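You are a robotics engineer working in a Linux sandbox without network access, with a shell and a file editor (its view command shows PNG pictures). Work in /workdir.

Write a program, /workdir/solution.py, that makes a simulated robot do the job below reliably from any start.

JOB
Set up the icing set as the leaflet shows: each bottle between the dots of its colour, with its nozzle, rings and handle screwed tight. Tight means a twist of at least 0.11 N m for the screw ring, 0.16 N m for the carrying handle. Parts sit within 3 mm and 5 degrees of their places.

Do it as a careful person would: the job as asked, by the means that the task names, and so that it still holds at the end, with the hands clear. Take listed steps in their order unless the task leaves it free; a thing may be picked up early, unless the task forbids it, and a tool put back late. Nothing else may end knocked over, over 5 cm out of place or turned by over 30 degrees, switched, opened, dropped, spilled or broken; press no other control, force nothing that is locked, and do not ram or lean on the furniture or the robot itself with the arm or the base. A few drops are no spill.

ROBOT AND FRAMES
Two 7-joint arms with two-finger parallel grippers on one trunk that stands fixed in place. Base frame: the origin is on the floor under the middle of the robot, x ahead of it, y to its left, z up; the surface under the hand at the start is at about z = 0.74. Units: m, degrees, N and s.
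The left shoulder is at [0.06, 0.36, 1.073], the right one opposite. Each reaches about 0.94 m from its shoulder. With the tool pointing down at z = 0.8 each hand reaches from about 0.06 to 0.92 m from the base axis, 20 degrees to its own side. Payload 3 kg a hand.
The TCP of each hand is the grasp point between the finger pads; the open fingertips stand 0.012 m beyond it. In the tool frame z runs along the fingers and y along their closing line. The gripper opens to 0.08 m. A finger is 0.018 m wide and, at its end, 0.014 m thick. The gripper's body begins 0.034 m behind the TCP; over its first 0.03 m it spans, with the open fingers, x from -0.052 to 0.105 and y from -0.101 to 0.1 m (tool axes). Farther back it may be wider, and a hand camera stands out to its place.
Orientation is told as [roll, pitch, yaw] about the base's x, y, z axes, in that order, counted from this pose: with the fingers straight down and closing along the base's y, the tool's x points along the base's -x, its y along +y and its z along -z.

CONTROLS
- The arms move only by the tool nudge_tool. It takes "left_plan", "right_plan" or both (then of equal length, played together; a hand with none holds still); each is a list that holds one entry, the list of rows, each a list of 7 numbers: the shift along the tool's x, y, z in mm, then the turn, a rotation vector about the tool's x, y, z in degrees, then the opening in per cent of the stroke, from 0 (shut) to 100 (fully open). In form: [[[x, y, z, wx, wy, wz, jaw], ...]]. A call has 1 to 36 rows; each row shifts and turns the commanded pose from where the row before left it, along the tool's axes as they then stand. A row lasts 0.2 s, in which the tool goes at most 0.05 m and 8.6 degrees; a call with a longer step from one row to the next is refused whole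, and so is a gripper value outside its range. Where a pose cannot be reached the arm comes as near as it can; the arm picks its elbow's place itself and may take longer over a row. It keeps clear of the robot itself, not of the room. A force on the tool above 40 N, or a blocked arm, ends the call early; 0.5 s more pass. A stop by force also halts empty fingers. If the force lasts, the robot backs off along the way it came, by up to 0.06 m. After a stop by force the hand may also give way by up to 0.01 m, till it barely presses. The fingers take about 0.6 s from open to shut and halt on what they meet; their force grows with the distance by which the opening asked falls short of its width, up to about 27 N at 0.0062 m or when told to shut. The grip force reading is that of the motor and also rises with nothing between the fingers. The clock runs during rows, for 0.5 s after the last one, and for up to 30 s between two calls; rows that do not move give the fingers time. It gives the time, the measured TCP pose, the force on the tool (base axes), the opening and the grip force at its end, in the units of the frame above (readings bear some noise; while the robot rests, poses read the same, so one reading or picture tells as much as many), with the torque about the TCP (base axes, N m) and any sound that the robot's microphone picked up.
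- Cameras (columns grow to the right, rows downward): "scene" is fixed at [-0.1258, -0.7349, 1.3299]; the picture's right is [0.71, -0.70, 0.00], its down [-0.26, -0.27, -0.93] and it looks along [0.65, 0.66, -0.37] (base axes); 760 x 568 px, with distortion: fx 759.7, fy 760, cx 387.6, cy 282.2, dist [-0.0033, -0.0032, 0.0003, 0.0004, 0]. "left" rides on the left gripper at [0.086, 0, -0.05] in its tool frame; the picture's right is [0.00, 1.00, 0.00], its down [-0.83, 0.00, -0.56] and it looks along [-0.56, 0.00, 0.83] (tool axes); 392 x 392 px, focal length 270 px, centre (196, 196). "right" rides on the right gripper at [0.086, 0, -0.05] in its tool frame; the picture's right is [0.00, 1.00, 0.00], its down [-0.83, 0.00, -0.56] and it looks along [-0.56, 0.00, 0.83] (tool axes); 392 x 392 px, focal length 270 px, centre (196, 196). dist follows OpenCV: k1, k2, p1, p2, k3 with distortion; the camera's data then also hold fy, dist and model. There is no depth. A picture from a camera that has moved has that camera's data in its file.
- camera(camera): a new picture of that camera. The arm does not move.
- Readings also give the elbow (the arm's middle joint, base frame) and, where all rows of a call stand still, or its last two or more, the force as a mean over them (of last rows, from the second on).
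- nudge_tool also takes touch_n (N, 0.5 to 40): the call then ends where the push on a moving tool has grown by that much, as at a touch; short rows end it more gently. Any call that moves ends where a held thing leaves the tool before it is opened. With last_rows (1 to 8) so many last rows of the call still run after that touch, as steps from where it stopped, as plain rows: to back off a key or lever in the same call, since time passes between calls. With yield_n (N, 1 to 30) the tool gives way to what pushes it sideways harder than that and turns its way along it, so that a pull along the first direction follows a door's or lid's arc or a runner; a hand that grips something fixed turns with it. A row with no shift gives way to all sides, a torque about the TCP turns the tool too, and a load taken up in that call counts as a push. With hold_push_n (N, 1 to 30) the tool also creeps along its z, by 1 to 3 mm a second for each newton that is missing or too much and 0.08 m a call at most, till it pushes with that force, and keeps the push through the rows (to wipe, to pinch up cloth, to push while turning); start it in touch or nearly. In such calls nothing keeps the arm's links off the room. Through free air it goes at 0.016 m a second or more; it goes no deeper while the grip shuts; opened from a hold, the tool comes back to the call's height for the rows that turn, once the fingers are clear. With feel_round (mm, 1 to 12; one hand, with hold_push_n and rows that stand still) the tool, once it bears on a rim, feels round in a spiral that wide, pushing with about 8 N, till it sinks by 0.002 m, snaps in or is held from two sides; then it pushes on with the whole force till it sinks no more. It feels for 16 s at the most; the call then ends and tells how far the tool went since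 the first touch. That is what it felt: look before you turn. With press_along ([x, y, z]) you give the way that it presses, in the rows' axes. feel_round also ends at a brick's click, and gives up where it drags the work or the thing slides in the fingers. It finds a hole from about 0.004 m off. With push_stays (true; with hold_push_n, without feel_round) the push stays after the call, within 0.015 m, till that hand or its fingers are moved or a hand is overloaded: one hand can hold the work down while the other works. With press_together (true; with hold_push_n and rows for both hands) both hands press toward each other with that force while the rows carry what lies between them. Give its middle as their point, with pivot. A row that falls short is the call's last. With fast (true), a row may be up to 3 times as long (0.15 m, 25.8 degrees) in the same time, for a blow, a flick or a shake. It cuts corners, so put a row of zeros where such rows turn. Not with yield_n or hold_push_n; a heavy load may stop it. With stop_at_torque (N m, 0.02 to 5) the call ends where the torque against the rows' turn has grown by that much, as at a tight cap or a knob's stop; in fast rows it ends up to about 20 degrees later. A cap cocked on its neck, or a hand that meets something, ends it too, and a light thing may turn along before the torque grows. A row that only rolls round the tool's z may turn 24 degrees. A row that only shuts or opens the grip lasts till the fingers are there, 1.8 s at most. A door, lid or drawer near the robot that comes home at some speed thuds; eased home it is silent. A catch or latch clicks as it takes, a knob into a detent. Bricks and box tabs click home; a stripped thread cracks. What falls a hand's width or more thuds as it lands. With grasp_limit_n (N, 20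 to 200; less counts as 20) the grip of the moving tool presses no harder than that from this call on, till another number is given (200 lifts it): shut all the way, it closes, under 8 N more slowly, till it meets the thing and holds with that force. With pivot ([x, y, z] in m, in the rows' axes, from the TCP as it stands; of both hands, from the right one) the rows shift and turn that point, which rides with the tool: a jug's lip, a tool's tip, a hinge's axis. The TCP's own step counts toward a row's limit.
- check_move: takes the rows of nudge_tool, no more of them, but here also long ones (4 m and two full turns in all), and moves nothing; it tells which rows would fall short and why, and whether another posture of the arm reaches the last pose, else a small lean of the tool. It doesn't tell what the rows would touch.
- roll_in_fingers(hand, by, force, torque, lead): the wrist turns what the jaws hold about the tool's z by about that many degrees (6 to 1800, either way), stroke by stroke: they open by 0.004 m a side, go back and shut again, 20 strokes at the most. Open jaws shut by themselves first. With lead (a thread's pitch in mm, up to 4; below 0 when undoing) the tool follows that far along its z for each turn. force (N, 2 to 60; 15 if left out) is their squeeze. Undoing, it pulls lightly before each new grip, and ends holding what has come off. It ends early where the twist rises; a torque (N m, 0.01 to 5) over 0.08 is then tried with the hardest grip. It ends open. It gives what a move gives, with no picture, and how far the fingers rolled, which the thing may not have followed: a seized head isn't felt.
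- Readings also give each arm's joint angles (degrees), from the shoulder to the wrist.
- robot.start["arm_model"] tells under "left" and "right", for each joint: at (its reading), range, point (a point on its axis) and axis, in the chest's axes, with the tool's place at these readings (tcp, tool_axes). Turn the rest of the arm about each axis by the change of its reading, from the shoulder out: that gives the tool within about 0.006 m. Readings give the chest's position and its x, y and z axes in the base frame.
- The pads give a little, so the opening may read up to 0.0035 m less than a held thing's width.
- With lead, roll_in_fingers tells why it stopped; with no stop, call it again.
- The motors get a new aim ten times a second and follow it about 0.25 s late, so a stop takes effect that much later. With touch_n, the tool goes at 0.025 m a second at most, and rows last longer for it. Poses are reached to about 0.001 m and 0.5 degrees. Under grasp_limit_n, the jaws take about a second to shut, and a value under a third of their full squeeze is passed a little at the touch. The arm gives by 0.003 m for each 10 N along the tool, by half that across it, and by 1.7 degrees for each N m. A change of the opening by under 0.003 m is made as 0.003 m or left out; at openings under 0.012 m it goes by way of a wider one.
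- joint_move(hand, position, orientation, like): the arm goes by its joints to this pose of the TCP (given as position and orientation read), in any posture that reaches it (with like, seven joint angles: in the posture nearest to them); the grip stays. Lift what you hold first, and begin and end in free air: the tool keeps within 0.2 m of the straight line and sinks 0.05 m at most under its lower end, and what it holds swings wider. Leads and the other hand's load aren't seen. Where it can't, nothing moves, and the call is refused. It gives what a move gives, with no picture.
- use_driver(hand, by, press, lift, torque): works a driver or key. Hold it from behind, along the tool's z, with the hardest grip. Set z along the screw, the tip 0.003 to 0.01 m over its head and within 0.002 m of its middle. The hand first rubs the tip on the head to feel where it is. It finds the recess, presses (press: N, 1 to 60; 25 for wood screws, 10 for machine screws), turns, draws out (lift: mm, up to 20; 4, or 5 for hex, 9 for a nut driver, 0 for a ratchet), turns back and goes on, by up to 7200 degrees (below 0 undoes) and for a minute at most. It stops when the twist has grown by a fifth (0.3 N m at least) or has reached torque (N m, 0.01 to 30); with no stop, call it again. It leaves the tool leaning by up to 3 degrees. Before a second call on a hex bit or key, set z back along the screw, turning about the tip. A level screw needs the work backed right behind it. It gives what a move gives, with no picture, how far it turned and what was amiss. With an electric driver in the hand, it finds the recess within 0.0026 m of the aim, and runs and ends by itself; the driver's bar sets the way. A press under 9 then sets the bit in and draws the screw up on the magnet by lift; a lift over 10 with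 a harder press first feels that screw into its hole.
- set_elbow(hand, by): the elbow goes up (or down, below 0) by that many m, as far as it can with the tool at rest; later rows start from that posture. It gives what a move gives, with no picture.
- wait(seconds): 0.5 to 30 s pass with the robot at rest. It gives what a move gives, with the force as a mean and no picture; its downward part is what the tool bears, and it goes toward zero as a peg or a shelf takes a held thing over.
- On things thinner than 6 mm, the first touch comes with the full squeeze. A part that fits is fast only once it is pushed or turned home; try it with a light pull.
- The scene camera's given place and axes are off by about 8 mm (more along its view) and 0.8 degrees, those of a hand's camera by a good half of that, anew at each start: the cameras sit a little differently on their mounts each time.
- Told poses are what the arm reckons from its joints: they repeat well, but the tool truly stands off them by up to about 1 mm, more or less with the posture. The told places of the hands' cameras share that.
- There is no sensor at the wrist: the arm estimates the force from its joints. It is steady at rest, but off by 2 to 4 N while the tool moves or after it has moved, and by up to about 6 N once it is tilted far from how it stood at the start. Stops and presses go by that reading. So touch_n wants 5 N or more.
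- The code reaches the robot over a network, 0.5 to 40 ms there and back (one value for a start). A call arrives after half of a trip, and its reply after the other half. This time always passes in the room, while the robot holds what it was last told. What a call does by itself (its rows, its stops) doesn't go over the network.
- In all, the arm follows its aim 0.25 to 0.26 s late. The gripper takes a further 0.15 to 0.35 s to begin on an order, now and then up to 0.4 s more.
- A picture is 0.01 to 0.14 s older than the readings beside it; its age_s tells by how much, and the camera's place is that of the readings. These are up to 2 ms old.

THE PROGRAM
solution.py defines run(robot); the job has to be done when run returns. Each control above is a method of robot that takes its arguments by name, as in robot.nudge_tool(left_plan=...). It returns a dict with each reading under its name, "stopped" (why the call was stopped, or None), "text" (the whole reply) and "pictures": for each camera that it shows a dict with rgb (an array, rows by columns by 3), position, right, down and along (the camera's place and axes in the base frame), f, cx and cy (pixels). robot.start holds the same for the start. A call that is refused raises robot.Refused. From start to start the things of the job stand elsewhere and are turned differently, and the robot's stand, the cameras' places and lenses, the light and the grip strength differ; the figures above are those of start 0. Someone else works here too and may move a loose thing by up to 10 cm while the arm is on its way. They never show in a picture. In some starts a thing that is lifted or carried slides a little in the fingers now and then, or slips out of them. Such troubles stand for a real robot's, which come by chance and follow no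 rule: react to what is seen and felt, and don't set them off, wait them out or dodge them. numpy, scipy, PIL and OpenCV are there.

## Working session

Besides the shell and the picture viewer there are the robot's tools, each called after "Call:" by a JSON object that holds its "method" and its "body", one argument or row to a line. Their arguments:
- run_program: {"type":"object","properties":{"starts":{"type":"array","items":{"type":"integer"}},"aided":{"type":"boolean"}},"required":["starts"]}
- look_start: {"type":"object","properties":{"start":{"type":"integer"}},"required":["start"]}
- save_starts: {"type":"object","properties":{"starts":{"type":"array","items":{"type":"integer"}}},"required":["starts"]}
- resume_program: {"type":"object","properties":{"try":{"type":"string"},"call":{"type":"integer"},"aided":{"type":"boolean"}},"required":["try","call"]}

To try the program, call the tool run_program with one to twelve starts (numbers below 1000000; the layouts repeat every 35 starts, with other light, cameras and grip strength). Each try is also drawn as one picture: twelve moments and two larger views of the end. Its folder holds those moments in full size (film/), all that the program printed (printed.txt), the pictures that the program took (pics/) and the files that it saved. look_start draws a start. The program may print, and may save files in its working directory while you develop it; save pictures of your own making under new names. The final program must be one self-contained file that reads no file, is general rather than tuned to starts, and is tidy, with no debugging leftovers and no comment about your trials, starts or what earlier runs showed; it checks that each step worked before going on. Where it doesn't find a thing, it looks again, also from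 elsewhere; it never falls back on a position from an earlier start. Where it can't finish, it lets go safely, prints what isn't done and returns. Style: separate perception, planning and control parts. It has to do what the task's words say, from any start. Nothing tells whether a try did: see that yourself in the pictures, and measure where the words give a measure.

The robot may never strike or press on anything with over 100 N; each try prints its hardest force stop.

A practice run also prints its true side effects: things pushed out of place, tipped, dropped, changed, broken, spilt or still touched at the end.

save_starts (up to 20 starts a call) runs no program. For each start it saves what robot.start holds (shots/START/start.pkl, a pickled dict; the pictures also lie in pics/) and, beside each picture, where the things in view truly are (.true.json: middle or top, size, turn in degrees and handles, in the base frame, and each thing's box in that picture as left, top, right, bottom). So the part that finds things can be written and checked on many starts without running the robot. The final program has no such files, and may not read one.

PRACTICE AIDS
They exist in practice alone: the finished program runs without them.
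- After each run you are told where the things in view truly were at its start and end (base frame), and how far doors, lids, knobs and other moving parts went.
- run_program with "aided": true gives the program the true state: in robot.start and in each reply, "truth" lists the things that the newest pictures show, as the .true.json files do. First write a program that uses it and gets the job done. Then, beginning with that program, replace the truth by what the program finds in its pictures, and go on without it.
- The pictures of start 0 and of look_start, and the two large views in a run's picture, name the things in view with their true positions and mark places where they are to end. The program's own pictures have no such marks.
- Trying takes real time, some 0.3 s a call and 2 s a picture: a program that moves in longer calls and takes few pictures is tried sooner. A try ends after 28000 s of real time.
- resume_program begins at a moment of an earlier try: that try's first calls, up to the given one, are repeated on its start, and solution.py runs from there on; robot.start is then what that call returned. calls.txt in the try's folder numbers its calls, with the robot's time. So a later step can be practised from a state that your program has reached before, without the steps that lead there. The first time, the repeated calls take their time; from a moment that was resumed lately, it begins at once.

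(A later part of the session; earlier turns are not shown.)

View /workdir/view/a.png

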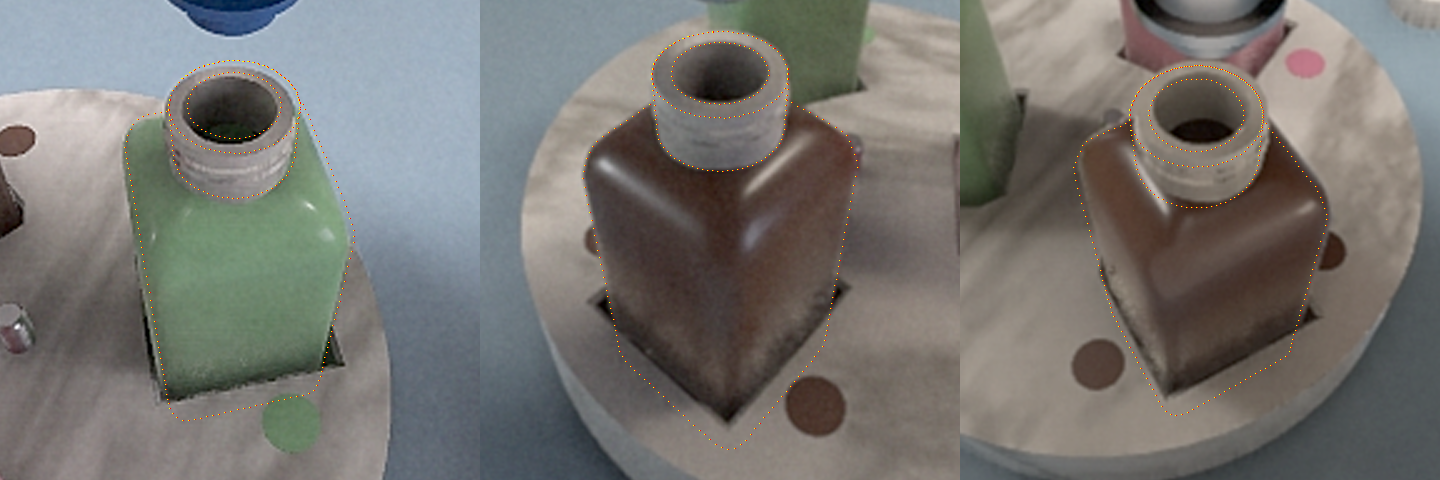

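```bash
cd /workdir; ls; wc -l src/*; cat build.sh; cat src/p0_head.py src/p1_view.py
```

```text
L
build.sh
dev
mont.py
pics
runs
shots
solution.py
src
src_v1
src_v2
start0
view
  123 src/p0_head.py
  113 src/p1_view.py
  108 src/p2_shapes.py
   72 src/p3_fit.py
  125 src/p4_caddy.py
  298 src/p5_find.py
  370 src/p6_plan.py
  584 src/p7_ctrl.py
 1793 total
#!/bin/bash
cd /workdir; cat src/p*.py > solution.py
if [ "$1" != final ]; then cat dev/tail.py >> solution.py; [ -n "$1" ] && cat dev/$1 >> solution.py; fi
python -c "compile(open('/workdir/solution.py').read(),'s','exec')" && wc -l solution.py
"""Sets up the icing set: bottles into the caddy, nozzles into the bottles, rings and handle screwed tight.

The file has three parts. Perception finds the things in the hand cameras' pictures, planning chooses hands,
grasps and paths, and control moves the arms and checks every step. Units are metres and degrees.
"""
import itertools
from collections import Counter
from functools import partial

import cv2
import numpy as np
from scipy import ndimage
from scipy.optimize import least_squares
from scipy.spatial import ConvexHull
from scipy.spatial.transform import Rotation

# The set, as its leaflet shows it. COLOURS runs anticlockwise round the caddy.
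COLOURS = ("pink", "green", "chocolate")
NOZZLE_FOR = {"pink": "gold", "green": "blue", "chocolate": "silver"}
TABLE = 0.740
CADDY_RADIUS, CADDY_HEIGHT = 0.095, 0.035
POCKET_CIRCLE, POCKET_FLOOR, POCKET_HALF = 0.055, 0.010, 0.023
DOT_RADIUS, DOT_CIRCLE, DOT_SPREAD, DOT_HEIGHT = 0.007, 0.072, 29.0, 0.0355
RACK_HEIGHT, RACK_HOLES, RACK_PEG, SPIGOT = 0.014, (-0.085, -0.030, 0.025), 0.083, 0.007
LEAFLET_WIDTH = 0.42
NECK_TOP, RING_START, RING_SEAT, HANDLE_START = 0.098, 0.0955, 0.089, 0.005

# The robot.
SIDES = {"left": 1, "right": -1}
OTHER = {"left": "right", "right": "left"}
STROKE = 0.08
PAD_CORNER = np.array([0.009, 0.0093, 0.009])
CAMERA_PLACE, CAMERA_PITCH = np.array([0.086, 0.0, -0.05]), 34.0
TOOL_DOWN = np.diag([-1.0, 1.0, -1.0])
UP = np.array([0.0, 0.0, 1.0])


# ----------------------------------------------------------------------------------------------------------------
# Geometry
# ----------------------------------------------------------------------------------------------------------------

def vec(*values):
    return np.array(values, float)


def unit(v):
    return v / max(np.linalg.norm(v), 1e-12)


def turn(axis, degrees):
    return Rotation.from_rotvec(unit(np.asarray(axis, float)) * np.radians(degrees)).as_matrix()


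def turn_between(a, b):
    """The rotation vector of the shortest turn from one direction to another."""
    return unit(np.cross(a, b)) * np.radians(angle_between(a, b))


def angle_between(a, b):
    return np.degrees(np.arccos(np.clip(unit(a) @ unit(b), -1, 1)))


def heading(degrees):
    return vec(np.cos(np.radians(degrees)), np.sin(np.radians(degrees)), 0)


def bearing(v):
    return np.degrees(np.arctan2(v[1], v[0]))


def wrap(degrees, period=360):
    return (degrees + period / 2) % period - period / 2


def ramp(x, low, high):
    return np.clip((x - low) / (high - low), 0, 1)


def circle(radius, z, n=32):
    t = np.arange(n) * 2 * np.pi / n
    return np.c_[radius * np.cos(t), radius * np.sin(t), np.full(n, z)]


def box(x, y, z):
    return np.array([[a, b, c] for a in x for b in y for c in z], float)


class Pose:
    """A rigid placement: origin p and axes R (columns)."""

    def __init__(self, p, R=np.eye(3)):
        self.p, self.R = np.array(p, float), np.array(R, float)

    def __matmul__(self, other):
        if isinstance(other, Pose):
            return Pose(self.p + self.R @ other.p, self.R @ other.R)
        return np.asarray(other) @ self.R.T + self.p

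    def inverse(self):
        return Pose(-self.R.T @ self.p, self.R.T)

    def shifted(self, d):
        return Pose(self.p + d, self.R)

    def backed(self, distance):
        return self.shifted(-distance * self.axis)

    def gap(self, other):
        """Distance and angle to another pose."""
        return np.linalg.norm(other.p - self.p), np.degrees(Rotation.from_matrix(self.R.T @ other.R).magnitude())

    @property
    def axis(self):
        return self.R[:, 2]


def small_pose(x):
    return Pose(x[:3], Rotation.from_rotvec(x[3:6]).as_matrix())


# ----------------------------------------------------------------------------------------------------------------
# Perception
# ----------------------------------------------------------------------------------------------------------------

def sample(image, uv):
    """Bilinear lookup of an image at an array of (column, row) positions."""
    uv = np.asarray(uv, np.float32)
    flat = uv.reshape(-1, 2)
    padded = np.zeros((-(-len(flat) // 256) * 256, 2), np.float32)
    padded[:len(flat)] = flat
    out = cv2.remap(image, padded.reshape(-1, 256, 2), None, cv2.INTER_LINEAR, borderMode=cv2.BORDER_REPLICATE)
    return out.reshape((-1,) + image.shape[2:])[:len(flat)].reshape(uv.shape[:-1] + image.shape[2:])


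def hull(uv):
    return cv2.convexHull(uv.astype(np.float32), returnPoints=False).ravel()


def depth_inside(polygon, uv):
    """Signed distance of points from the border of a convex polygon, positive inside."""
    edge = np.roll(polygon, -1, 0) - polygon
    inward = np.c_[-edge[:, 1], edge[:, 0]] / np.maximum(np.linalg.norm(edge, axis=1), 1e-9)[:, None]
    return ((uv[:, None] - polygon) * inward).sum(-1).min(1)


def local_contrast(light):
    """How far each pixel's brightness stands off its surroundings."""
    coarse = cv2.medianBlur(np.uint8(np.clip(128 + 60 * light, 0, 255)), 31)
    return np.abs(light - (coarse - 128.0) / 60)


# Each rule takes log brightness, redness and yellowness beyond redness, all relative to the table top.
COLOUR_RULES = {
    "table": lambda light, red, tint: ramp(np.hypot(red, red + tint), 0.12, 0.06),
    "pink": lambda light, red, tint: ramp(tint, -0.15, -0.28) * ramp(red, 0.25, 0.4),
    "green": lambda light, red, tint: ramp(tint, 0.15, 0.3) * ramp(red, 0.08, -0.02),
    "chocolate": lambda light, red, tint: ramp(red, 0.14, 0.28) * ramp(abs(tint), 0.2, 0.1) * ramp(light, -0.2, -0.5),
    "blue": lambda light, red, tint: ramp(red + tint, -0.15, -0.35),
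    "gold": lambda light, red, tint: ramp(tint, 0.4, 0.65),
    "silver": lambda light, red, tint: np.maximum(
        ramp(local_contrast(light), 0.08, 0.25) * ramp(abs(tint - 0.1), 0.4, 0.25) * ramp(red + tint, -0.2, -0.1),
        0.6 * ramp(abs(red - 0.25), 0.2, 0.1) * ramp(abs(tint - 0.05), 0.18, 0.1) * ramp(light, -0.1, -0.3)),
    "wood": lambda light, red, tint: ramp(red, 0.22, 0.3) * ramp(abs(tint - 0.28), 0.22, 0.14),
    "white": lambda light, red, tint: (ramp(abs(red - 0.17), 0.12, 0.07) * ramp(abs(tint - 0.04), 0.12, 0.06)
                                       * ramp(light, -0.6, -0.2)),
}


class View:
    """One picture of a hand camera, with its geometry and the maps that the finders work on."""

    def __init__(self, picture, tool, opening, mount):
        self.rgb = picture["rgb"].astype(np.float32)
        self.focal = picture["f"]
        self.centre = vec(picture["cx"], picture["cy"]) - 0.5
        u, _, v = np.linalg.svd(np.array([picture["right"], picture["down"], picture["along"]]).T)
        self.told = Pose(picture["position"], u @ v)
        self.tool, self.opening = tool, opening
        self.remount(mount)

        log = np.log(cv2.GaussianBlur(self.rgb, (0, 0), 0.8) + 6)
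        self.tone = np.dstack([log.mean(2), log[..., 0] - log[..., 1], log[..., :2].mean(2) - log[..., 2]])
        self.tone -= self.table_tone()
        self.colour_maps = {}

        smooth = cv2.GaussianBlur(self.rgb, (0, 0), 0.7)
        mixed = smooth @ np.array([[0.33, 1.2, 0.6], [0.34, -1.2, 0.6], [0.33, 0, -1.2]], np.float32)
        level = cv2.GaussianBlur(self.rgb.mean(2), (0, 0), 5)[..., None] + 25
        self.gx = cv2.Sobel(mixed, cv2.CV_32F, 1, 0, ksize=1) / (2 * level)
        self.gy = cv2.Sobel(mixed, cv2.CV_32F, 0, 1, ksize=1) / (2 * level)
        xx, yy, xy = ((a * b).sum(2) for a, b in ((self.gx, self.gx), (self.gy, self.gy), (self.gx, self.gy)))
        self.grain = np.dstack([xx - yy, 2 * xy]) / (xx + yy + 0.03 ** 2)[..., None]
        self.grain = cv2.GaussianBlur(self.grain, (0, 0), 1.0)

    def remount(self, mount):
        self.camera = self.told @ small_pose(mount)
        self.free = np.zeros(self.rgb.shape[:2], np.uint8)
        self.free[2:-2, 2:-2] = 1
        for body in finger_bodies(-1, self.opening) + finger_bodies(1, self.opening):
            uv = self.project(self.tool @ body)
            polygon = np.round(uv[hull(uv)]).astype(np.int32)
            cv2.fillConvexPoly(self.free, polygon, 0)
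            cv2.polylines(self.free, [polygon], True, 0, 8)

    def table_tone(self):
        """The colour of the blue table top, against which all other colours are judged."""
        tones = self.tone[::3, ::3][self.free[::3, ::3] > 0]
        cool = tones[:, 1] + tones[:, 2]
        return np.median(tones[cool < np.percentile(cool, 20) + 0.15], 0)

    def shows(self, colour):
        """How well each pixel matches a named colour, from 0 to 1."""
        if colour not in self.colour_maps:
            light, red, yellow = np.moveaxis(self.tone, 2, 0)
            self.colour_maps[colour] = COLOUR_RULES[colour](light, red, yellow - red).astype(np.float32)
        return self.colour_maps[colour]

    def project(self, points, camera=None):
        camera = camera or self.camera
        q = (points - camera.p) @ camera.R
        return q[..., :2] / np.maximum(q[..., 2:], 0.005) * self.focal + self.centre

    def sees(self, uv):
        return sample(self.free, uv) > 0

    def in_sight(self, points, blockers=()):
        """Which points lie in the picture, behind neither the fingers nor any of some (shape, pose) pairs."""
        visible = self.sees(self.project(points))
        for shape, pose in blockers:
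            if visible.any():
                back = pose.inverse()
                visible[visible] = ~shape.hides(back @ self.camera.p, back @ points[visible])
        return visible

    def pixel_size(self, point):
        return max((point - self.camera.p) @ self.camera.axis, 0.02) / self.focal
```

```bash
cd /workdir; cat src/p2_shapes.py src/p3_fit.py
```

```text
def finger_bodies(side, opening):
    """The pad and the shank of one finger as convex bodies in the tool frame."""
    pad = np.vstack([box((-0.009, 0.009), (0, 0.014), (0.010,)), box((-0.009, 0.009), (0, 0.017), (-0.009,))])
    shank = np.vstack([box((-0.011, 0.011), (0.008, 0.018), (-0.006,)), box((-0.016, 0.016), (0.018, 0.05), (-0.034,))])
    return [(body + vec(0, opening / 2, 0)) * vec(1, side, 1) for body in (pad, shank)]


def rounded_square(half, corner, z):
    t = np.radians([0, 30, 60, 90])
    arc = np.c_[half - corner + corner * np.cos(t), half - corner + corner * np.sin(t), np.full(4, z)]
    return np.vstack([arc @ turn(UP, 90 * k).T for k in range(4)])


def revolved(*profile):
    """A convex body of revolution from (height, radius) pairs in millimetres."""
    return np.vstack([circle(r / 1000, z / 1000) for z, r in profile])


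def skin_of(body, planes, step):
    """Points spread over the surface of a convex body."""
    axes = [np.linspace(a, b, int((b - a) / step) + 2) for a, b in zip(body.min(0), body.max(0))]
    points = np.stack(np.meshgrid(*axes), -1).reshape(-1, 3)
    beyond = points @ planes[:, :3].T + planes[:, 3]
    depth, face = beyond.max(1), beyond.argmax(1)
    return (points - depth[:, None] * planes[face, :3])[np.abs(depth) < step / 2]


class Shape:
    """Convex bodies stacked along z, each with a material, and flat rims (body, loop, facing up or down)."""

    def __init__(self, bodies, materials, rims=(), step=0.004):
        self.bodies, self.materials, self.rims = bodies, materials, rims
        self.points = np.vstack(bodies)
        self.height = self.points[:, 2].max()
        self.middle = vec(0, 0, self.height / 2)
        self.radius = np.linalg.norm(self.points - self.middle, axis=1).max()
        self.planes = [np.unique(ConvexHull(body).equations.round(6), axis=0) for body in bodies]
        self.boxes = np.array([(body.min(0), body.max(0)) for body in bodies])
        self.skin = np.vstack([skin_of(body, planes, step) for body, planes in zip(bodies, self.planes)])

    def hides(self, eye, points, margin=0.0012):
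        """Which sight lines from an eye to some points pass through the shape; all in the shape's frame."""
        rays = points - eye
        share = np.clip(rays @ (self.middle - eye) / (rays * rays).sum(1), 0, 1)
        near = np.linalg.norm(eye + share[:, None] * rays - self.middle, axis=1) < self.radius + margin
        hidden = np.zeros(len(points), bool)
        for planes in self.planes if near.any() else ():
            first, last = (p @ planes[:, :3].T + planes[:, 3] - margin for p in (eye, points[near]))
            crossing = first / (first - last + 1e-12)
            enter = np.where(first > 0, np.where(last > 0, 2, crossing), 0).max(1)
            leave = np.where((first <= 0) & (last > 0), crossing, 1).min(1)
            hidden[near] |= enter < leave
        return hidden

    def outline(self, pose, view, spacing=2.0):
        """Points of the visible edges in the shape's frame, with their normals in the picture."""
        eye = (pose.inverse() @ view.camera.p)[2]
        loops = [(k, body[hull(view.project(pose @ body))]) for k, body in enumerate(self.bodies)]
        polygons = [view.project(pose @ loop) for _, loop in loops]
        loops += [(k, rim) for k, rim, facing in self.rims if (eye - rim[0, 2]) * facing > 0]
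        points, normals = [], []
        for k, loop in loops:
            loop = np.vstack([loop, loop[:1]])
            uv = view.project(pose @ loop)
            edge = np.diff(uv, axis=0)
            length = np.r_[0, np.cumsum(np.linalg.norm(edge, axis=1) + 1e-9)]
            at = np.linspace(0, length[-1], int(np.clip(length[-1] / spacing, 8, 150)), endpoint=False)
            i = np.searchsorted(length, at, side="right") - 1
            share = ((at - length[i]) / (length[i + 1] - length[i]))[:, None]
            spot = loop[i] + share * (loop[i + 1] - loop[i])
            spot_uv = view.project(pose @ spot)
            keep = np.ones(len(spot), bool)
            for j, polygon in enumerate(polygons):
                in_front = eye > self.boxes[j, 0, 2] if j > k else eye < self.boxes[j, 1, 2]
                if j != k and (in_front or self.materials[j] == self.materials[k]):
                    keep &= depth_inside(polygon, spot_uv) < (0.3 if in_front else 0.8)
            points.append(spot[keep])
            normals.append((edge[i][:, ::-1] * vec(1, -1) / (length[i + 1] - length[i])[:, None])[keep])
        return np.vstack(points), np.vstack(normals)


# The caddy's pockets and dots in its own frame, in the order of COLOURS, two dots to a pocket.
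POCKETS = [Pose(POCKET_CIRCLE * heading(120 * k) + POCKET_FLOOR * UP, turn(UP, 120 * k)) for k in range(3)]
DOTS = np.array([DOT_CIRCLE * heading(120 * k + side * DOT_SPREAD) + DOT_HEIGHT * UP
                 for k in range(3) for side in (-1, 1)])

BOTTLE = Shape(
    [np.vstack([rounded_square(0.0217, 0.005, 0.0005), rounded_square(0.0217, 0.005, 0.0727),
                rounded_square(0.020, 0.005, 0.0788), rounded_square(0.0138, 0.008, 0.085)]),
     revolved((85, 12.45), (98.2, 12.45))],
    ["body", "white"], [(1, revolved((98.2, 8.9)), 1), (1, revolved((98.2, 12.45)), 1)])
RING = Shape([revolved((0, 16.45), (15.5, 16.45))], ["white"],
             [(0, revolved((15.5, 9.05)), 1), (0, revolved((15.5, 16.45)), 1),
              (0, revolved((0, 12.5)), -1), (0, revolved((0, 16.45)), -1)])
NOZZLE = Shape([revolved((0, 8), (7, 8)), revolved((7, 12), (9, 12)), revolved((9, 8.4), (19.5, 8.4), (40.8, 3))],
               ["body"] * 3)
HANDLE = Shape([revolved((0, 12), (4, 12), (20, 7.5), (24, 5)), revolved((24, 5), (112, 5)),
                revolved((112, 7), (118, 16.1), (137, 16.1), (140, 13.2))], ["steel", "steel", "wood"])
RACK = Shape([box((-0.110, 0.110), (-0.028, 0.028), (0, RACK_HEIGHT))], ["wood"], step=0.006)
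LEAFLET = Shape([np.vstack([box((x,), (-LEAFLET_WIDTH / 2, LEAFLET_WIDTH / 2), (z,))
                            for x, z in ((0, 0), (0.135, 0.265), (0.195, 0))])], ["card"], step=0.014)
CADDY = Shape([np.vstack([circle(CADDY_RADIUS, z, 64) for z in (0, CADDY_HEIGHT)]), revolved((35, 4), (49, 4))],
              ["marble", "steel"],
              [(0, dot + circle(DOT_RADIUS, 0), 1) for dot in DOTS]
              + [(0, pocket @ rounded_square(POCKET_HALF, 0.0002, CADDY_HEIGHT - POCKET_FLOOR), 1) for pocket in POCKETS],
              step=0.008)


def edge_candidates(view, uv, normals, reach):
    """Offsets and strengths of the three clearest edges along each normal."""
    steps = np.arange(-reach - 0.5, reach + 0.6, 0.5)
    tangents = normals[:, ::-1] * vec(-1, 1)
    grid = (uv[:, None, None] + normals[:, None, None] * steps[:, None, None]
            + tangents[:, None, None] * vec(-1, 0, 1)[:, None])
    gx, gy = sample(view.gx, grid).mean(2), sample(view.gy, grid).mean(2)
    across, along = (np.linalg.norm(gx * d[:, :1, None] + gy * d[:, 1:, None], axis=2) for d in (normals, tangents))
    across = ndimage.gaussian_filter1d(across, 1.0, axis=1, mode="nearest")
    left, middle, right = across[:, :-2], across[:, 1:-1], across[:, 2:]
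    clear = np.maximum(middle - along[:, 1:-1], 0) * (middle > left) * (middle >= right)
    offsets = steps[1:-1] + 0.25 * (right - left) / np.maximum(2 * middle - left - right, 1e-6)
    best = np.argsort(-clear, axis=1)[:, :3]
    clear = np.take_along_axis(clear, best, 1)
    return np.take_along_axis(offsets, best, 1), clear / (clear + 0.04) * (clear > 0.008)


class Fit:
    """A pose found from pictures, with the share of its outline that edges confirm and the share in view."""

    def __init__(self, pose, support, seen):
        self.pose, self.support, self.seen = pose, support, seen


def fit_outline(shape, start, views, spread, reach=4.0, pivot=None, axes=np.eye(3), blockers=(), held=False):
    """Moves a shape until its outline lies on the pictures' edges.

    spread holds how far it may shift along (m) and turn about (degrees) the given axes; edges behind the
    blockers are left out.
    """
    scale = np.r_[spread[:3], np.radians(spread[3:])]
    middle = start @ shape.middle if pivot is None else pivot

    def posed(x):
        R = Rotation.from_rotvec(axes @ (x[3:] * scale[3:])).as_matrix()
        return Pose(middle + axes @ (x[:3] * scale[:3]) + R @ (start.p - middle), R @ start.R)

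    x = np.zeros(6)
    support = seen = 0.0
    for width in (reach, max(reach / 2, 2.0), 2.0):
        pose, slopes, offsets, strengths, total = posed(x), [], [], [], 0
        for view in views:
            points, normals = shape.outline(pose, view)
            uv = view.project(pose @ points)
            keep = ((uv > 2) & (uv < len(view.rgb) - 3)).all(1) if held else view.in_sight(pose @ points, blockers)
            total += len(keep)
            if keep.sum() < 5:
                continue
            points, normals, uv = points[keep], normals[keep], uv[keep]
            slopes.append(np.array([((view.project(posed(x + d) @ points) - uv) * normals).sum(1) / 0.01
                                    for d in np.eye(6) * 0.01]).T)
            offset, strength = edge_candidates(view, uv, normals, width)
            offsets.append(offset)
            strengths.append(strength)
        if not slopes:
            return Fit(start, 0.0, 0.0)
        J, offset, strength = np.vstack(slopes), np.vstack(offsets), np.vstack(strengths)
        step = np.zeros(6)
        for sigma in np.geomspace(width * 0.6, 0.6, 8):
            miss = offset - (J @ step)[:, None]
            weight = strength * np.exp(-0.5 * (miss / sigma) ** 2)
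            weight /= weight.sum(1, keepdims=True) + 0.15
            trust = 0.5 / (sigma + 0.4) ** 2
            step = np.linalg.solve(trust * J.T @ (J * weight.sum(1)[:, None]) + np.eye(6),
                                   trust * J.T @ (weight * offset).sum(1) - x)
        x = x + step
        miss = offset - (J @ step)[:, None]
        support = (np.minimum(strength / 0.45, 1) * np.exp(-0.5 * (miss / 0.9) ** 2)).max(1).mean()
        seen = len(J) / total
    return Fit(posed(x), support, seen)
```

```bash
cd /workdir; cat src/p4_caddy.py src/p5_find.py
```

```text
def table_grid(z, step, x=(0.26, 0.94), y=(-0.56, 0.72)):
    xs, ys = np.meshgrid(np.arange(*x, step), np.arange(*y, step), indexing="ij")
    return np.dstack([xs, ys, np.full_like(xs, z)])


def masked_mean(values, mask, kernel):
    """Local mean of a map over the cells that were seen, and the share of the kernel that was seen."""
    kernel = kernel.astype(np.float32) / kernel.sum()
    total, share = (cv2.filter2D(m.astype(np.float32), -1, kernel, borderType=cv2.BORDER_CONSTANT)
                    for m in (values * mask, mask))
    return total / np.maximum(share, 1e-3), share


def match_dots(view, caddy, turns, reach):
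    """The placement near a guess at which the six dots show their colours best, and its score."""
    offsets = np.arange(-reach, reach + 1e-6, 0.002)
    shifts = np.array([[a, b, 0] for a in offsets for b in offsets])
    best = (caddy, -1.0)
    for angle in turns:
        trial = Pose(caddy.p, turn(UP, angle) @ caddy.R)
        dots = (trial @ DOTS + shifts[:, None])[:, :, None]
        step = (sample(view.tone, view.project(dots + circle(0.003, 0, 5))).mean(2)
                - np.median(sample(view.tone, view.project(dots + circle(0.011, 0, 9))), 2))
        shown = np.c_[step[:, :2, 1] / 0.3, -step[:, 2:4, 1] / 0.2, -step[:, 4:, 0] / 0.7]
        score = (np.clip(shown, -0.5, 1) * view.sees(view.project(dots[:, :, 0]))).mean(1)
        if score.max() > best[1]:
            best = (trial.shifted(shifts[score.argmax()]), score.max())
    return best


def find_caddy(views):
    """Looks for a pale disc of the caddy's size that carries the six dots."""
    grid = table_grid(TABLE + CADDY_HEIGHT, 0.003)
    radius = np.hypot(*np.mgrid[-40:41, -40:41]) * 0.003 - CADDY_RADIUS
    best = (None, 0.45)
    for view in views:
        uv = view.project(grid)
        tone, seen = sample(view.tone, uv), view.sees(uv)
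        pale = np.clip((tone[..., 1] + tone[..., 2]) / 0.3, 0, 1) * (tone[..., 0] > -0.4)
        inner, _ = masked_mean(pale, seen, (radius < 0) & (radius > -0.015))
        outer, share = masked_mean(pale, seen, (radius > 0) & (radius < 0.015))
        score = (inner - outer) * (share > 0.5)
        if score.max() > 0.25:
            centre = grid.reshape(-1, 3)[score.argmax()]
            found = match_dots(view, Pose(vec(*centre[:2], TABLE)), np.arange(0, 360, 4), 0.006)
            best = max(best, found, key=lambda f: f[1])
    return best[0]


def dot_centres(view, caddy):
    """Sub-pixel picture positions of those dots that show whole, by index."""
    radii, ring = np.arange(0.003, 0.0101, 0.0002), circle(1, 0)
    design = np.c_[np.ones(len(ring)), ring[:, :2]]
    found = {}
    for index, dot in enumerate(caddy @ DOTS):
        if not view.sees(view.project(dot + 0.009 * ring)).all():
            continue
        for _ in range(4):
            spokes = sample(view.rgb, view.project(dot + ring[:, None] * radii[:, None]))
            outside = spokes[:, -4:].mean(1)[:, None]
            contrast = spokes[:, :3].mean((0, 1)) - outside
            share = ((spokes - outside) * contrast).sum(2) / ((contrast ** 2).sum(2) + 1)
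            extent = np.clip(share, -0.1, 1.1).sum(1) * 0.0002 + 0.0029
            weight = np.ones(len(ring))
            for _ in range(6):
                x = np.linalg.lstsq(design * weight[:, None], extent * weight, rcond=None)[0]
                weight = 1 / np.hypot(1, (design @ x - extent) / 0.0003)
            dot = dot + vec(x[1], x[2], 0)
        if abs(x[0] - DOT_RADIUS) < 0.001 and np.median(np.abs(design @ x - extent)) < 0.0004:
            found[index] = view.project(dot)
    return found


def pad_corners(view):
    """The outer tip corner of each dark finger pad: its place on the tool and in the picture."""
    offsets = np.arange(-120, 121) * 0.0001
    zs, ys = np.meshgrid(offsets, offsets, indexing="ij")
    corners = []
    for side in (-1, 1):
        corner = (PAD_CORNER + vec(0, view.opening / 2, 0)) * vec(1, side, 1)
        plane = corner + np.dstack([0 * ys, side * ys, zs])
        patch = cv2.GaussianBlur(sample(view.rgb, view.project(view.tool @ plane)).mean(2), (0, 0), 3)
        along_z, along_y = np.gradient(patch)
        side_edge = np.roll(ndimage.uniform_filter1d(along_y, 70, axis=0), 45, 0)
        tip_edge = np.roll(ndimage.uniform_filter1d(along_z, 60, axis=1), 45, 1)
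        score = (np.maximum(side_edge, 0) * np.maximum(tip_edge, 0))[80:161, 80:161]
        if score.max() > 0.3:
            spot = plane[80:161, 80:161].reshape(-1, 3)[score.argmax()]
            corners.append((view.tool @ corner, view.project(view.tool @ spot)))
    return corners


def adjust(views, dots, corners, caddy, mount):
    """Least squares for the caddy's placement and the camera's mount, from dots and pad corners."""
    def unpack(x):
        return Pose(caddy.p + x[:3], turn(UP, np.degrees(x[3])) @ caddy.R), mount + x[4:]

    def residuals(x):
        placed, trial = unpack(x)
        parts = [[(placed.p[2] - TABLE) / 0.002], trial / vec(0.015, 0.015, 0.03, 0.025, 0.025, 0.025)]
        for view, found, tips in zip(views, dots, corners):
            camera = view.told @ small_pose(trial)
            parts += [view.project(placed @ DOTS[i], camera) - uv for i, uv in found.items()]
            parts += [0.5 * (view.project(point, camera) - uv) for point, uv in tips]
        return np.concatenate(parts)

    result = least_squares(residuals, np.zeros(10), loss="soft_l1", f_scale=0.5, x_scale=1e-3)
    return *unpack(result.x), np.median(np.abs(result.fun))


def calibrate(views, caddy):
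    """Finds how the camera sits on its hand from several views of the caddy and of the finger pads."""
    matches = [match_dots(view, caddy, (-3, 0, 3), 0.026) for view in views]
    dots = [dot_centres(view, match) if score > 0.4 else {} for view, (match, score) in zip(views, matches)]
    corners, mount, error = [[] for _ in views], np.zeros(6), np.inf
    for _ in range(3):
        if sum(len(found) for found in dots) < 5:
            return None
        caddy, mount, error = adjust(views, dots, corners, caddy, mount)
        for view in views:
            view.remount(mount)
        dots, corners = [dot_centres(view, caddy) for view in views], [pad_corners(view) for view in views]
    return (mount, caddy) if error < 0.6 and sum(len(found) >= 4 for found in dots) >= 3 else None


def find_table(views):
    """The outline of the blue table top, as a convex polygon."""
    grid = table_grid(TABLE, 0.006, x=(0.2, 1.2), y=(-0.8, 0.9))
    blue = np.max([sample(view.shows("table"), view.project(grid)) * view.sees(view.project(grid))
                   for view in views], 0) > 0.7
    labels, _ = ndimage.label(ndimage.binary_opening(blue, iterations=3))
    cells = grid[labels == 1 + np.bincount(labels.ravel())[1:].argmax()][:, :2]
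    return cells[hull(cells)]


def find_leaflet(views):
    """The middle of the leaflet's foot edge, with x pointing behind it: a pale strip with table before it."""
    step = 0.004
    grid = table_grid(TABLE, step, x=(0.45, 1.05))
    uvs = [view.project(grid) for view in views]
    table, pale = (np.max([sample(view.shows(c), uv) * view.sees(uv) for view, uv in zip(views, uvs)], 0)
                   for c in ("table", "white"))
    evidence = (pale * (1 - table) - table).astype(np.float32)
    cells = np.dstack([*np.mgrid[-64:65, -64:65] * step, np.zeros((129, 129))])
    best = (0.35, None)
    for direction in range(-44, 45, 2):
        behind, aside, _ = np.moveaxis(cells @ turn(UP, direction), 2, 0)
        board = (behind > 0) & (behind < 0.024) & (abs(aside) < LEAFLET_WIDTH / 2)
        around = (behind > -0.016) & (behind < 0.024) & (abs(aside) < LEAFLET_WIDTH / 2 + 0.03) & ~board
        kernel = (board / board.sum() - around / around.sum()) / 2
        score = cv2.filter2D(evidence, -1, kernel.astype(np.float32), borderType=cv2.BORDER_CONSTANT)
        if score.max() > best[0]:
            best = (score.max(), Pose(grid.reshape(-1, 3)[score.argmax()], turn(UP, direction)))
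    return best[1]


class Kind:
    """What a sort of part looks like and how it can come to rest.

    patch holds points of its coloured portion and size that portion's radius; rests holds, for each way of
    resting, the tilt, the height of the patch's middle and the headings that look different. Upright comes first.
    """

    def __init__(self, name, shape, patch, size, rests):
        self.name, self.shape, self.patch, self.size, self.rests = name, shape, patch, size, rests
        self.middle = vec(0, 0, patch[:, 2].mean())

    def resting(self, middle, tilt, direction):
        R = turn(UP, direction) @ turn((0, 1, 0), tilt)
        return Pose(middle - R @ self.middle, R)


KINDS = {kind.name: kind for kind in (
    Kind("bottle", BOTTLE, box((-0.014, 0, 0.014), (-0.014, 0, 0.014), (0.05, 0.06, 0.07)), 0.022,
         [(0, 0.06, range(0, 90, 10)), (90, 0.022, range(0, 360, 10))]),
    Kind("ring", RING, circle(0.0145, 0.0077, 12), 0.016,
         [(0, 0.0077, (0,)), (180, 0.0077, (0,)), (90, 0.0164, range(0, 360, 15))]),
    Kind("nozzle", NOZZLE, np.vstack([circle(0.004, z, 6) for z in (0.012, 0.018, 0.024)]), 0.010,
         [(0, 0.018, (0,)), (106, 0.009, range(0, 360, 15))]),
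    Kind("handle", HANDLE, np.vstack([circle(0.009, z, 8) for z in (0.122, 0.128, 0.134)]), 0.015,
         [(0, 0.128, (0,)), (88, 0.016, range(0, 360, 6)), (96, 0.016, range(0, 360, 6))]),
    Kind("rack", RACK, box(np.linspace(-0.1, 0.1, 9), (-0.02, 0.02), (RACK_HEIGHT,)), 0.09,
         [(0, RACK_HEIGHT, range(0, 180, 4))]))}


def colour_spots(views, colour, z, size):
    """The places at one height where the views agree on a patch of a colour and size, best first."""
    step = 0.003
    grid = table_grid(z, step)
    uvs = [view.project(grid) for view in views]
    seen = np.array([view.sees(uv) for view, uv in zip(views, uvs)])
    shown = np.array([sample(view.shows(colour), uv) for view, uv in zip(views, uvs)])
    agreed = ((shown * seen).sum(0) / np.maximum(seen.sum(0), 1)) ** 2
    n = int(size / step) + 1
    radius = np.hypot(*np.mgrid[-2 * n:2 * n + 1, -2 * n:2 * n + 1]) * step / size
    inner, share = masked_mean(agreed, seen.any(0), radius <= 1)
    outer, _ = masked_mean(agreed, seen.any(0), (radius > 1.4) & (radius < 2))
    score = cv2.GaussianBlur((inner - 0.8 * outer) * ramp(share, 0.2, 0.6), (0, 0), 1.0)
    peaks = (score == ndimage.maximum_filter(score, 2 * n + 1)) & (score > 0.05)
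    return grid[peaks][np.argsort(-score[peaks])]


def slide_outline(shape, pose, views, reach):
    """Slides a shape level with the table to where its outline runs best along the pictures' edges."""
    step = max(1.2 * min(view.pixel_size(pose.p) for view in views), reach / 12)
    offsets = np.arange(-(reach // step), reach // step + 1) * step
    shifts = box(offsets, offsets, (0,))
    total, count = np.zeros(len(shifts)), 30
    for view in views:
        points, normals = shape.outline(pose, view, 3.0)
        keep = view.in_sight(pose @ points)
        if keep.any():
            nx, ny = normals[keep].T
            grain = sample(view.grain, view.project(pose @ points[keep] + shifts[:, None]))
            total += grain[..., 0] @ (nx * nx - ny * ny) + grain[..., 1] @ (2 * nx * ny)
            count += keep.sum()
    return total.max() / count, pose.shifted(shifts[total.argmax()])


def is_upright(pose):
    return pose.axis[2] > 0.97


def share_in_sight(shape, pose, view, blockers=()):
    return view.in_sight(pose @ shape.skin[::7], blockers).mean()


def best_views(shape, pose, views, blockers, count=3):
    """The few views that show a thing at a pose most fully and closely."""
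    rated = [(share_in_sight(shape, pose, view, blockers), view) for view in views]
    rated.sort(key=lambda r: -r[0] ** 3 / r[1].pixel_size(pose.p))
    return [view for share, view in rated if share > 0.2][:count]


def fit_held(part, grip, view):
    """Fits a part in the fingers, allowing for a slide downward or along the fingers."""
    guess = view.tool @ grip
    sag = unit(-UP + view.tool.R[:, 1] * view.tool.R[2, 1])
    fits = [fit_outline(part.shape, guess.shifted(sag * slide), [view], vec(0.001, 0.0006, 0.0015, 0.4, 1.5, 0.7),
                        7.0, view.tool.p, view.tool.R, held=True) for slide in (0, 0.004, 0.008)]
    return max(zip(fits, (0.03, 0, 0)), key=lambda f: f[0].support + f[1])[0]


class Part:
    """One loose thing. pose is None while its place is unknown; seated is set once it is in its place in the set."""

    def __init__(self, kind, colour):
        self.kind, self.shape, self.colour = KINDS[kind], KINDS[kind].shape, colour
        self.name = f"{colour} {kind}" if kind in ("bottle", "nozzle") else kind
        self.pose, self.last_seen, self.seated = None, None, False

    @property
    def middle(self):
        return self.pose @ self.kind.middle

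    def lose(self):
        self.pose, self.last_seen, self.seated = None, self.middle if self.pose else self.last_seen, False


class Scene:
    """Where everything is believed to be."""

    FOUND, CERTAIN = 0.5, 0.76

    def __init__(self):
        self.caddy = self.leaflet = self.table = None
        self.rack, self.handle = Part("rack", "wood"), Part("handle", "chocolate")
        self.bottles = {colour: Part("bottle", colour) for colour in COLOURS}
        self.nozzles = {colour: Part("nozzle", NOZZLE_FOR[colour]) for colour in COLOURS}
        self.rings = [Part("ring", "white") for _ in COLOURS]
        self.parts = [*self.bottles.values(), self.handle, *self.rings, *self.nozzles.values()]

    def others(self, part):
        return [other for other in self.parts if other is not part and other.pose is not None]

    def solids(self, without=None):
        """All known things but one, as (shape, pose) pairs."""
        things = [(part.shape, part.pose) for part in self.parts + [self.rack] if part is not without]
        things += [(shape, pose) for shape, pose in ((CADDY, self.caddy), (LEAFLET, self.leaflet)) if shape is not without]
        return [(shape, pose) for shape, pose in things if pose is not None]

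    def pocket(self, colour):
        return self.caddy @ POCKETS[COLOURS.index(colour)]

    def on_neck(self, colour, height):
        return Pose(self.bottles[colour].pose @ (height * UP))

    def on_stud(self, height):
        return Pose(self.caddy @ ((CADDY_HEIGHT + height) * UP))

    def on_table(self, point, margin=0.0):
        behind, aside, _ = self.leaflet.inverse() @ point
        hidden = behind > -margin and abs(aside) < LEAFLET_WIDTH / 2 + margin
        return not hidden and depth_inside(self.table, point[None, :2])[0] > margin

    def floor_under(self, point):
        """The height above the table of the surface that a thing at this point would rest on."""
        if np.linalg.norm((point - self.caddy.p)[:2]) < CADDY_RADIUS:
            return CADDY_HEIGHT
        if self.rack.pose is not None and (np.abs(self.rack.pose.inverse() @ point) < (0.110, 0.028, 1)).all():
            return RACK_HEIGHT
        return 0.0

    def sockets(self, part):
        """The poses in which the rack, the caddy or a bottle holds a part; the rack may stand either way round."""
        necks = [colour for colour, bottle in self.bottles.items() if bottle.seated]
        rack = [] if self.rack.pose is None else [self.rack.pose @ Pose(0 * UP, turn(UP, a)) for a in (0, 180)]
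        return {"rack": [],
                "bottle": [self.pocket(colour) for colour in COLOURS],
                "ring": [self.on_neck(colour, RING_START) for colour in necks],
                "nozzle": [Pose(way @ vec(x, 0, RACK_HEIGHT - SPIGOT)) for x in RACK_HOLES for way in rack]
                + [self.on_neck(colour, NECK_TOP - SPIGOT) for colour in necks],
                "handle": [Pose(way @ vec(RACK_PEG, 0, RACK_HEIGHT)) for way in rack] + [self.on_stud(HANDLE_START)]
                }[part.kind.name]

    def refit(self, part, pose, views, height_slack=0.0007):
        """Fits a part near a pose; the support counts for less the less of it shows."""
        blockers = self.solids(part)
        views = best_views(part.shape, pose, views, blockers)
        if not views:
            return Fit(pose, 0.0, 0.0)
        if abs(pose.axis[2]) > 0.995:
            spread, axes = vec(0.003, 0.003, height_slack, 0.3, 0.3, 5), np.eye(3)
        else:
            spread, axes = vec(0.003, 0.003, 0.004, 0.1, 4, 5), turn(UP, bearing(pose.axis))
        reach = np.clip(0.003 / min(view.pixel_size(pose.p) for view in views), 3, 7)
        fit = fit_outline(part.shape, pose, views, spread, reach, axes=axes, blockers=blockers)
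        fit.support *= ramp(fit.seen, 0.1, 0.4)
        return fit

    def colour_share(self, part, pose, views):
        patch, blockers = pose @ part.kind.patch, self.solids(part)
        values = np.concatenate([sample(view.shows(part.colour), view.project(patch))[view.in_sight(patch, blockers)]
                                 for view in views])
        return values.mean() if len(values) else 0.0

    def guesses(self, part, views, floor, rest):
        """For each patch of a part's colour on a floor, the poses in which it might rest there."""
        tilt, height, directions = rest
        for spot in colour_spots(views, part.colour, TABLE + floor + height, part.kind.size)[:40]:
            if part is self.rack or any(self.floor_under(spot + d) == floor for d in circle(0.012, 0, 6)):
                yield [part.kind.resting(spot, tilt, direction) for direction in directions]

    def candidates(self, part, views, near=None):
        """Fits of a part in some views, best first. Odd ways of resting are tried only if the usual ones fail."""
        kind, blockers = part.kind, self.solids(part)

        def possible(pose):
            point = pose @ kind.middle
            return (self.on_table(point) and (near is None or np.linalg.norm((point - near)[:2]) < 0.2)
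                    and any(view.in_sight(pose @ kind.patch, blockers).mean() > 0.4 for view in views))

        def fits_for(trials, reach, bonus=0.0):
            slid = []
            for poses in trials:
                seeing = best_views(kind.shape, poses[0], views, blockers)
                slid += [max((slide_outline(kind.shape, pose, seeing, reach) for pose in poses),
                             key=lambda s: s[0])] if seeing else []
            fits = [self.refit(part, pose, views) for _, pose in sorted(slid, key=lambda s: -s[0])[:6]]
            for fit in fits:
                fit.support = (fit.support + bonus) * ramp(self.colour_share(part, fit.pose, views), 0.03, 0.3)
            return [fit for fit in fits if possible(fit.pose)]

        fits = fits_for([[pose] for pose in self.sockets(part) if possible(pose)], 0.004, 0.05)
        for floor in (0.0,) if part is self.rack else (0.0, RACK_HEIGHT, CADDY_HEIGHT):
            if max([fit.support for fit in fits], default=0) > self.CERTAIN:
                break
            for rest in kind.rests:
                trials = itertools.islice((g for g in self.guesses(part, views, floor, rest) if possible(g[0])), 4)
                fits += fits_for(trials, min(0.6 * kind.size + 0.002, 0.02))
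                if kind.name != "ring" and max([fit.support for fit in fits], default=0) > self.CERTAIN:
                    break
        return sorted(fits, key=lambda fit: -fit.support)

    def find(self, part, views, near=None, least=FOUND):
        """Searches some views for a part and notes its pose if it is there."""
        fits = self.candidates(part, views, near) if views else []
        if fits and fits[0].support > least:
            part.pose = fits[0].pose
            return True
        return False

    def confirm(self, part, views):
        """Measures a part anew where it is believed to be; False if it isn't seen there."""
        fit = self.refit(part, part.pose, views)
        if fit.support > self.FOUND:
            part.pose = fit.pose
        return fit.support > self.FOUND

    def confirm_caddy(self, views):
        """Measures the caddy anew where it is believed to be; False if it isn't seen there."""
        fit = fit_outline(CADDY, self.caddy, views, vec(0.002, 0.002, 0.0007, 0.05, 0.05, 0.5), 5.0,
                          blockers=self.solids(CADDY))
        if fit.support > 0.45 and fit.seen > 0.15:
            self.move_caddy(fit.pose)
            return True
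        return False

    def move_caddy(self, pose):
        """Notes a new placement of the caddy, which takes along all that is seated on it."""
        for part in self.parts:
            if part.seated:
                part.pose = pose @ self.caddy.inverse() @ part.pose
        self.caddy = pose

    def update(self, views, without=None):
        """Brings up to date the loose things that some views show well."""
        for part in [self.rack] + self.parts:
            if part is without or part.pose is None or part.seated:
                continue
            blockers = self.solids(part)
            if any(view.pixel_size(part.middle) < 0.0016 and share_in_sight(part.shape, part.pose, view) > 0.95
                   and view.in_sight(part.pose @ part.kind.patch, blockers).mean() > 0.8 for view in views):
                if self.refit(part, part.pose, views).support < 0.4:
                    self.find(part, views, part.middle, 0.65)

    def read(self, views):
        """Finds the rack and every loose part whose place is unknown."""
        for part in [self.rack] + self.parts:
            if part.pose is None:
                self.find(part, views)
```

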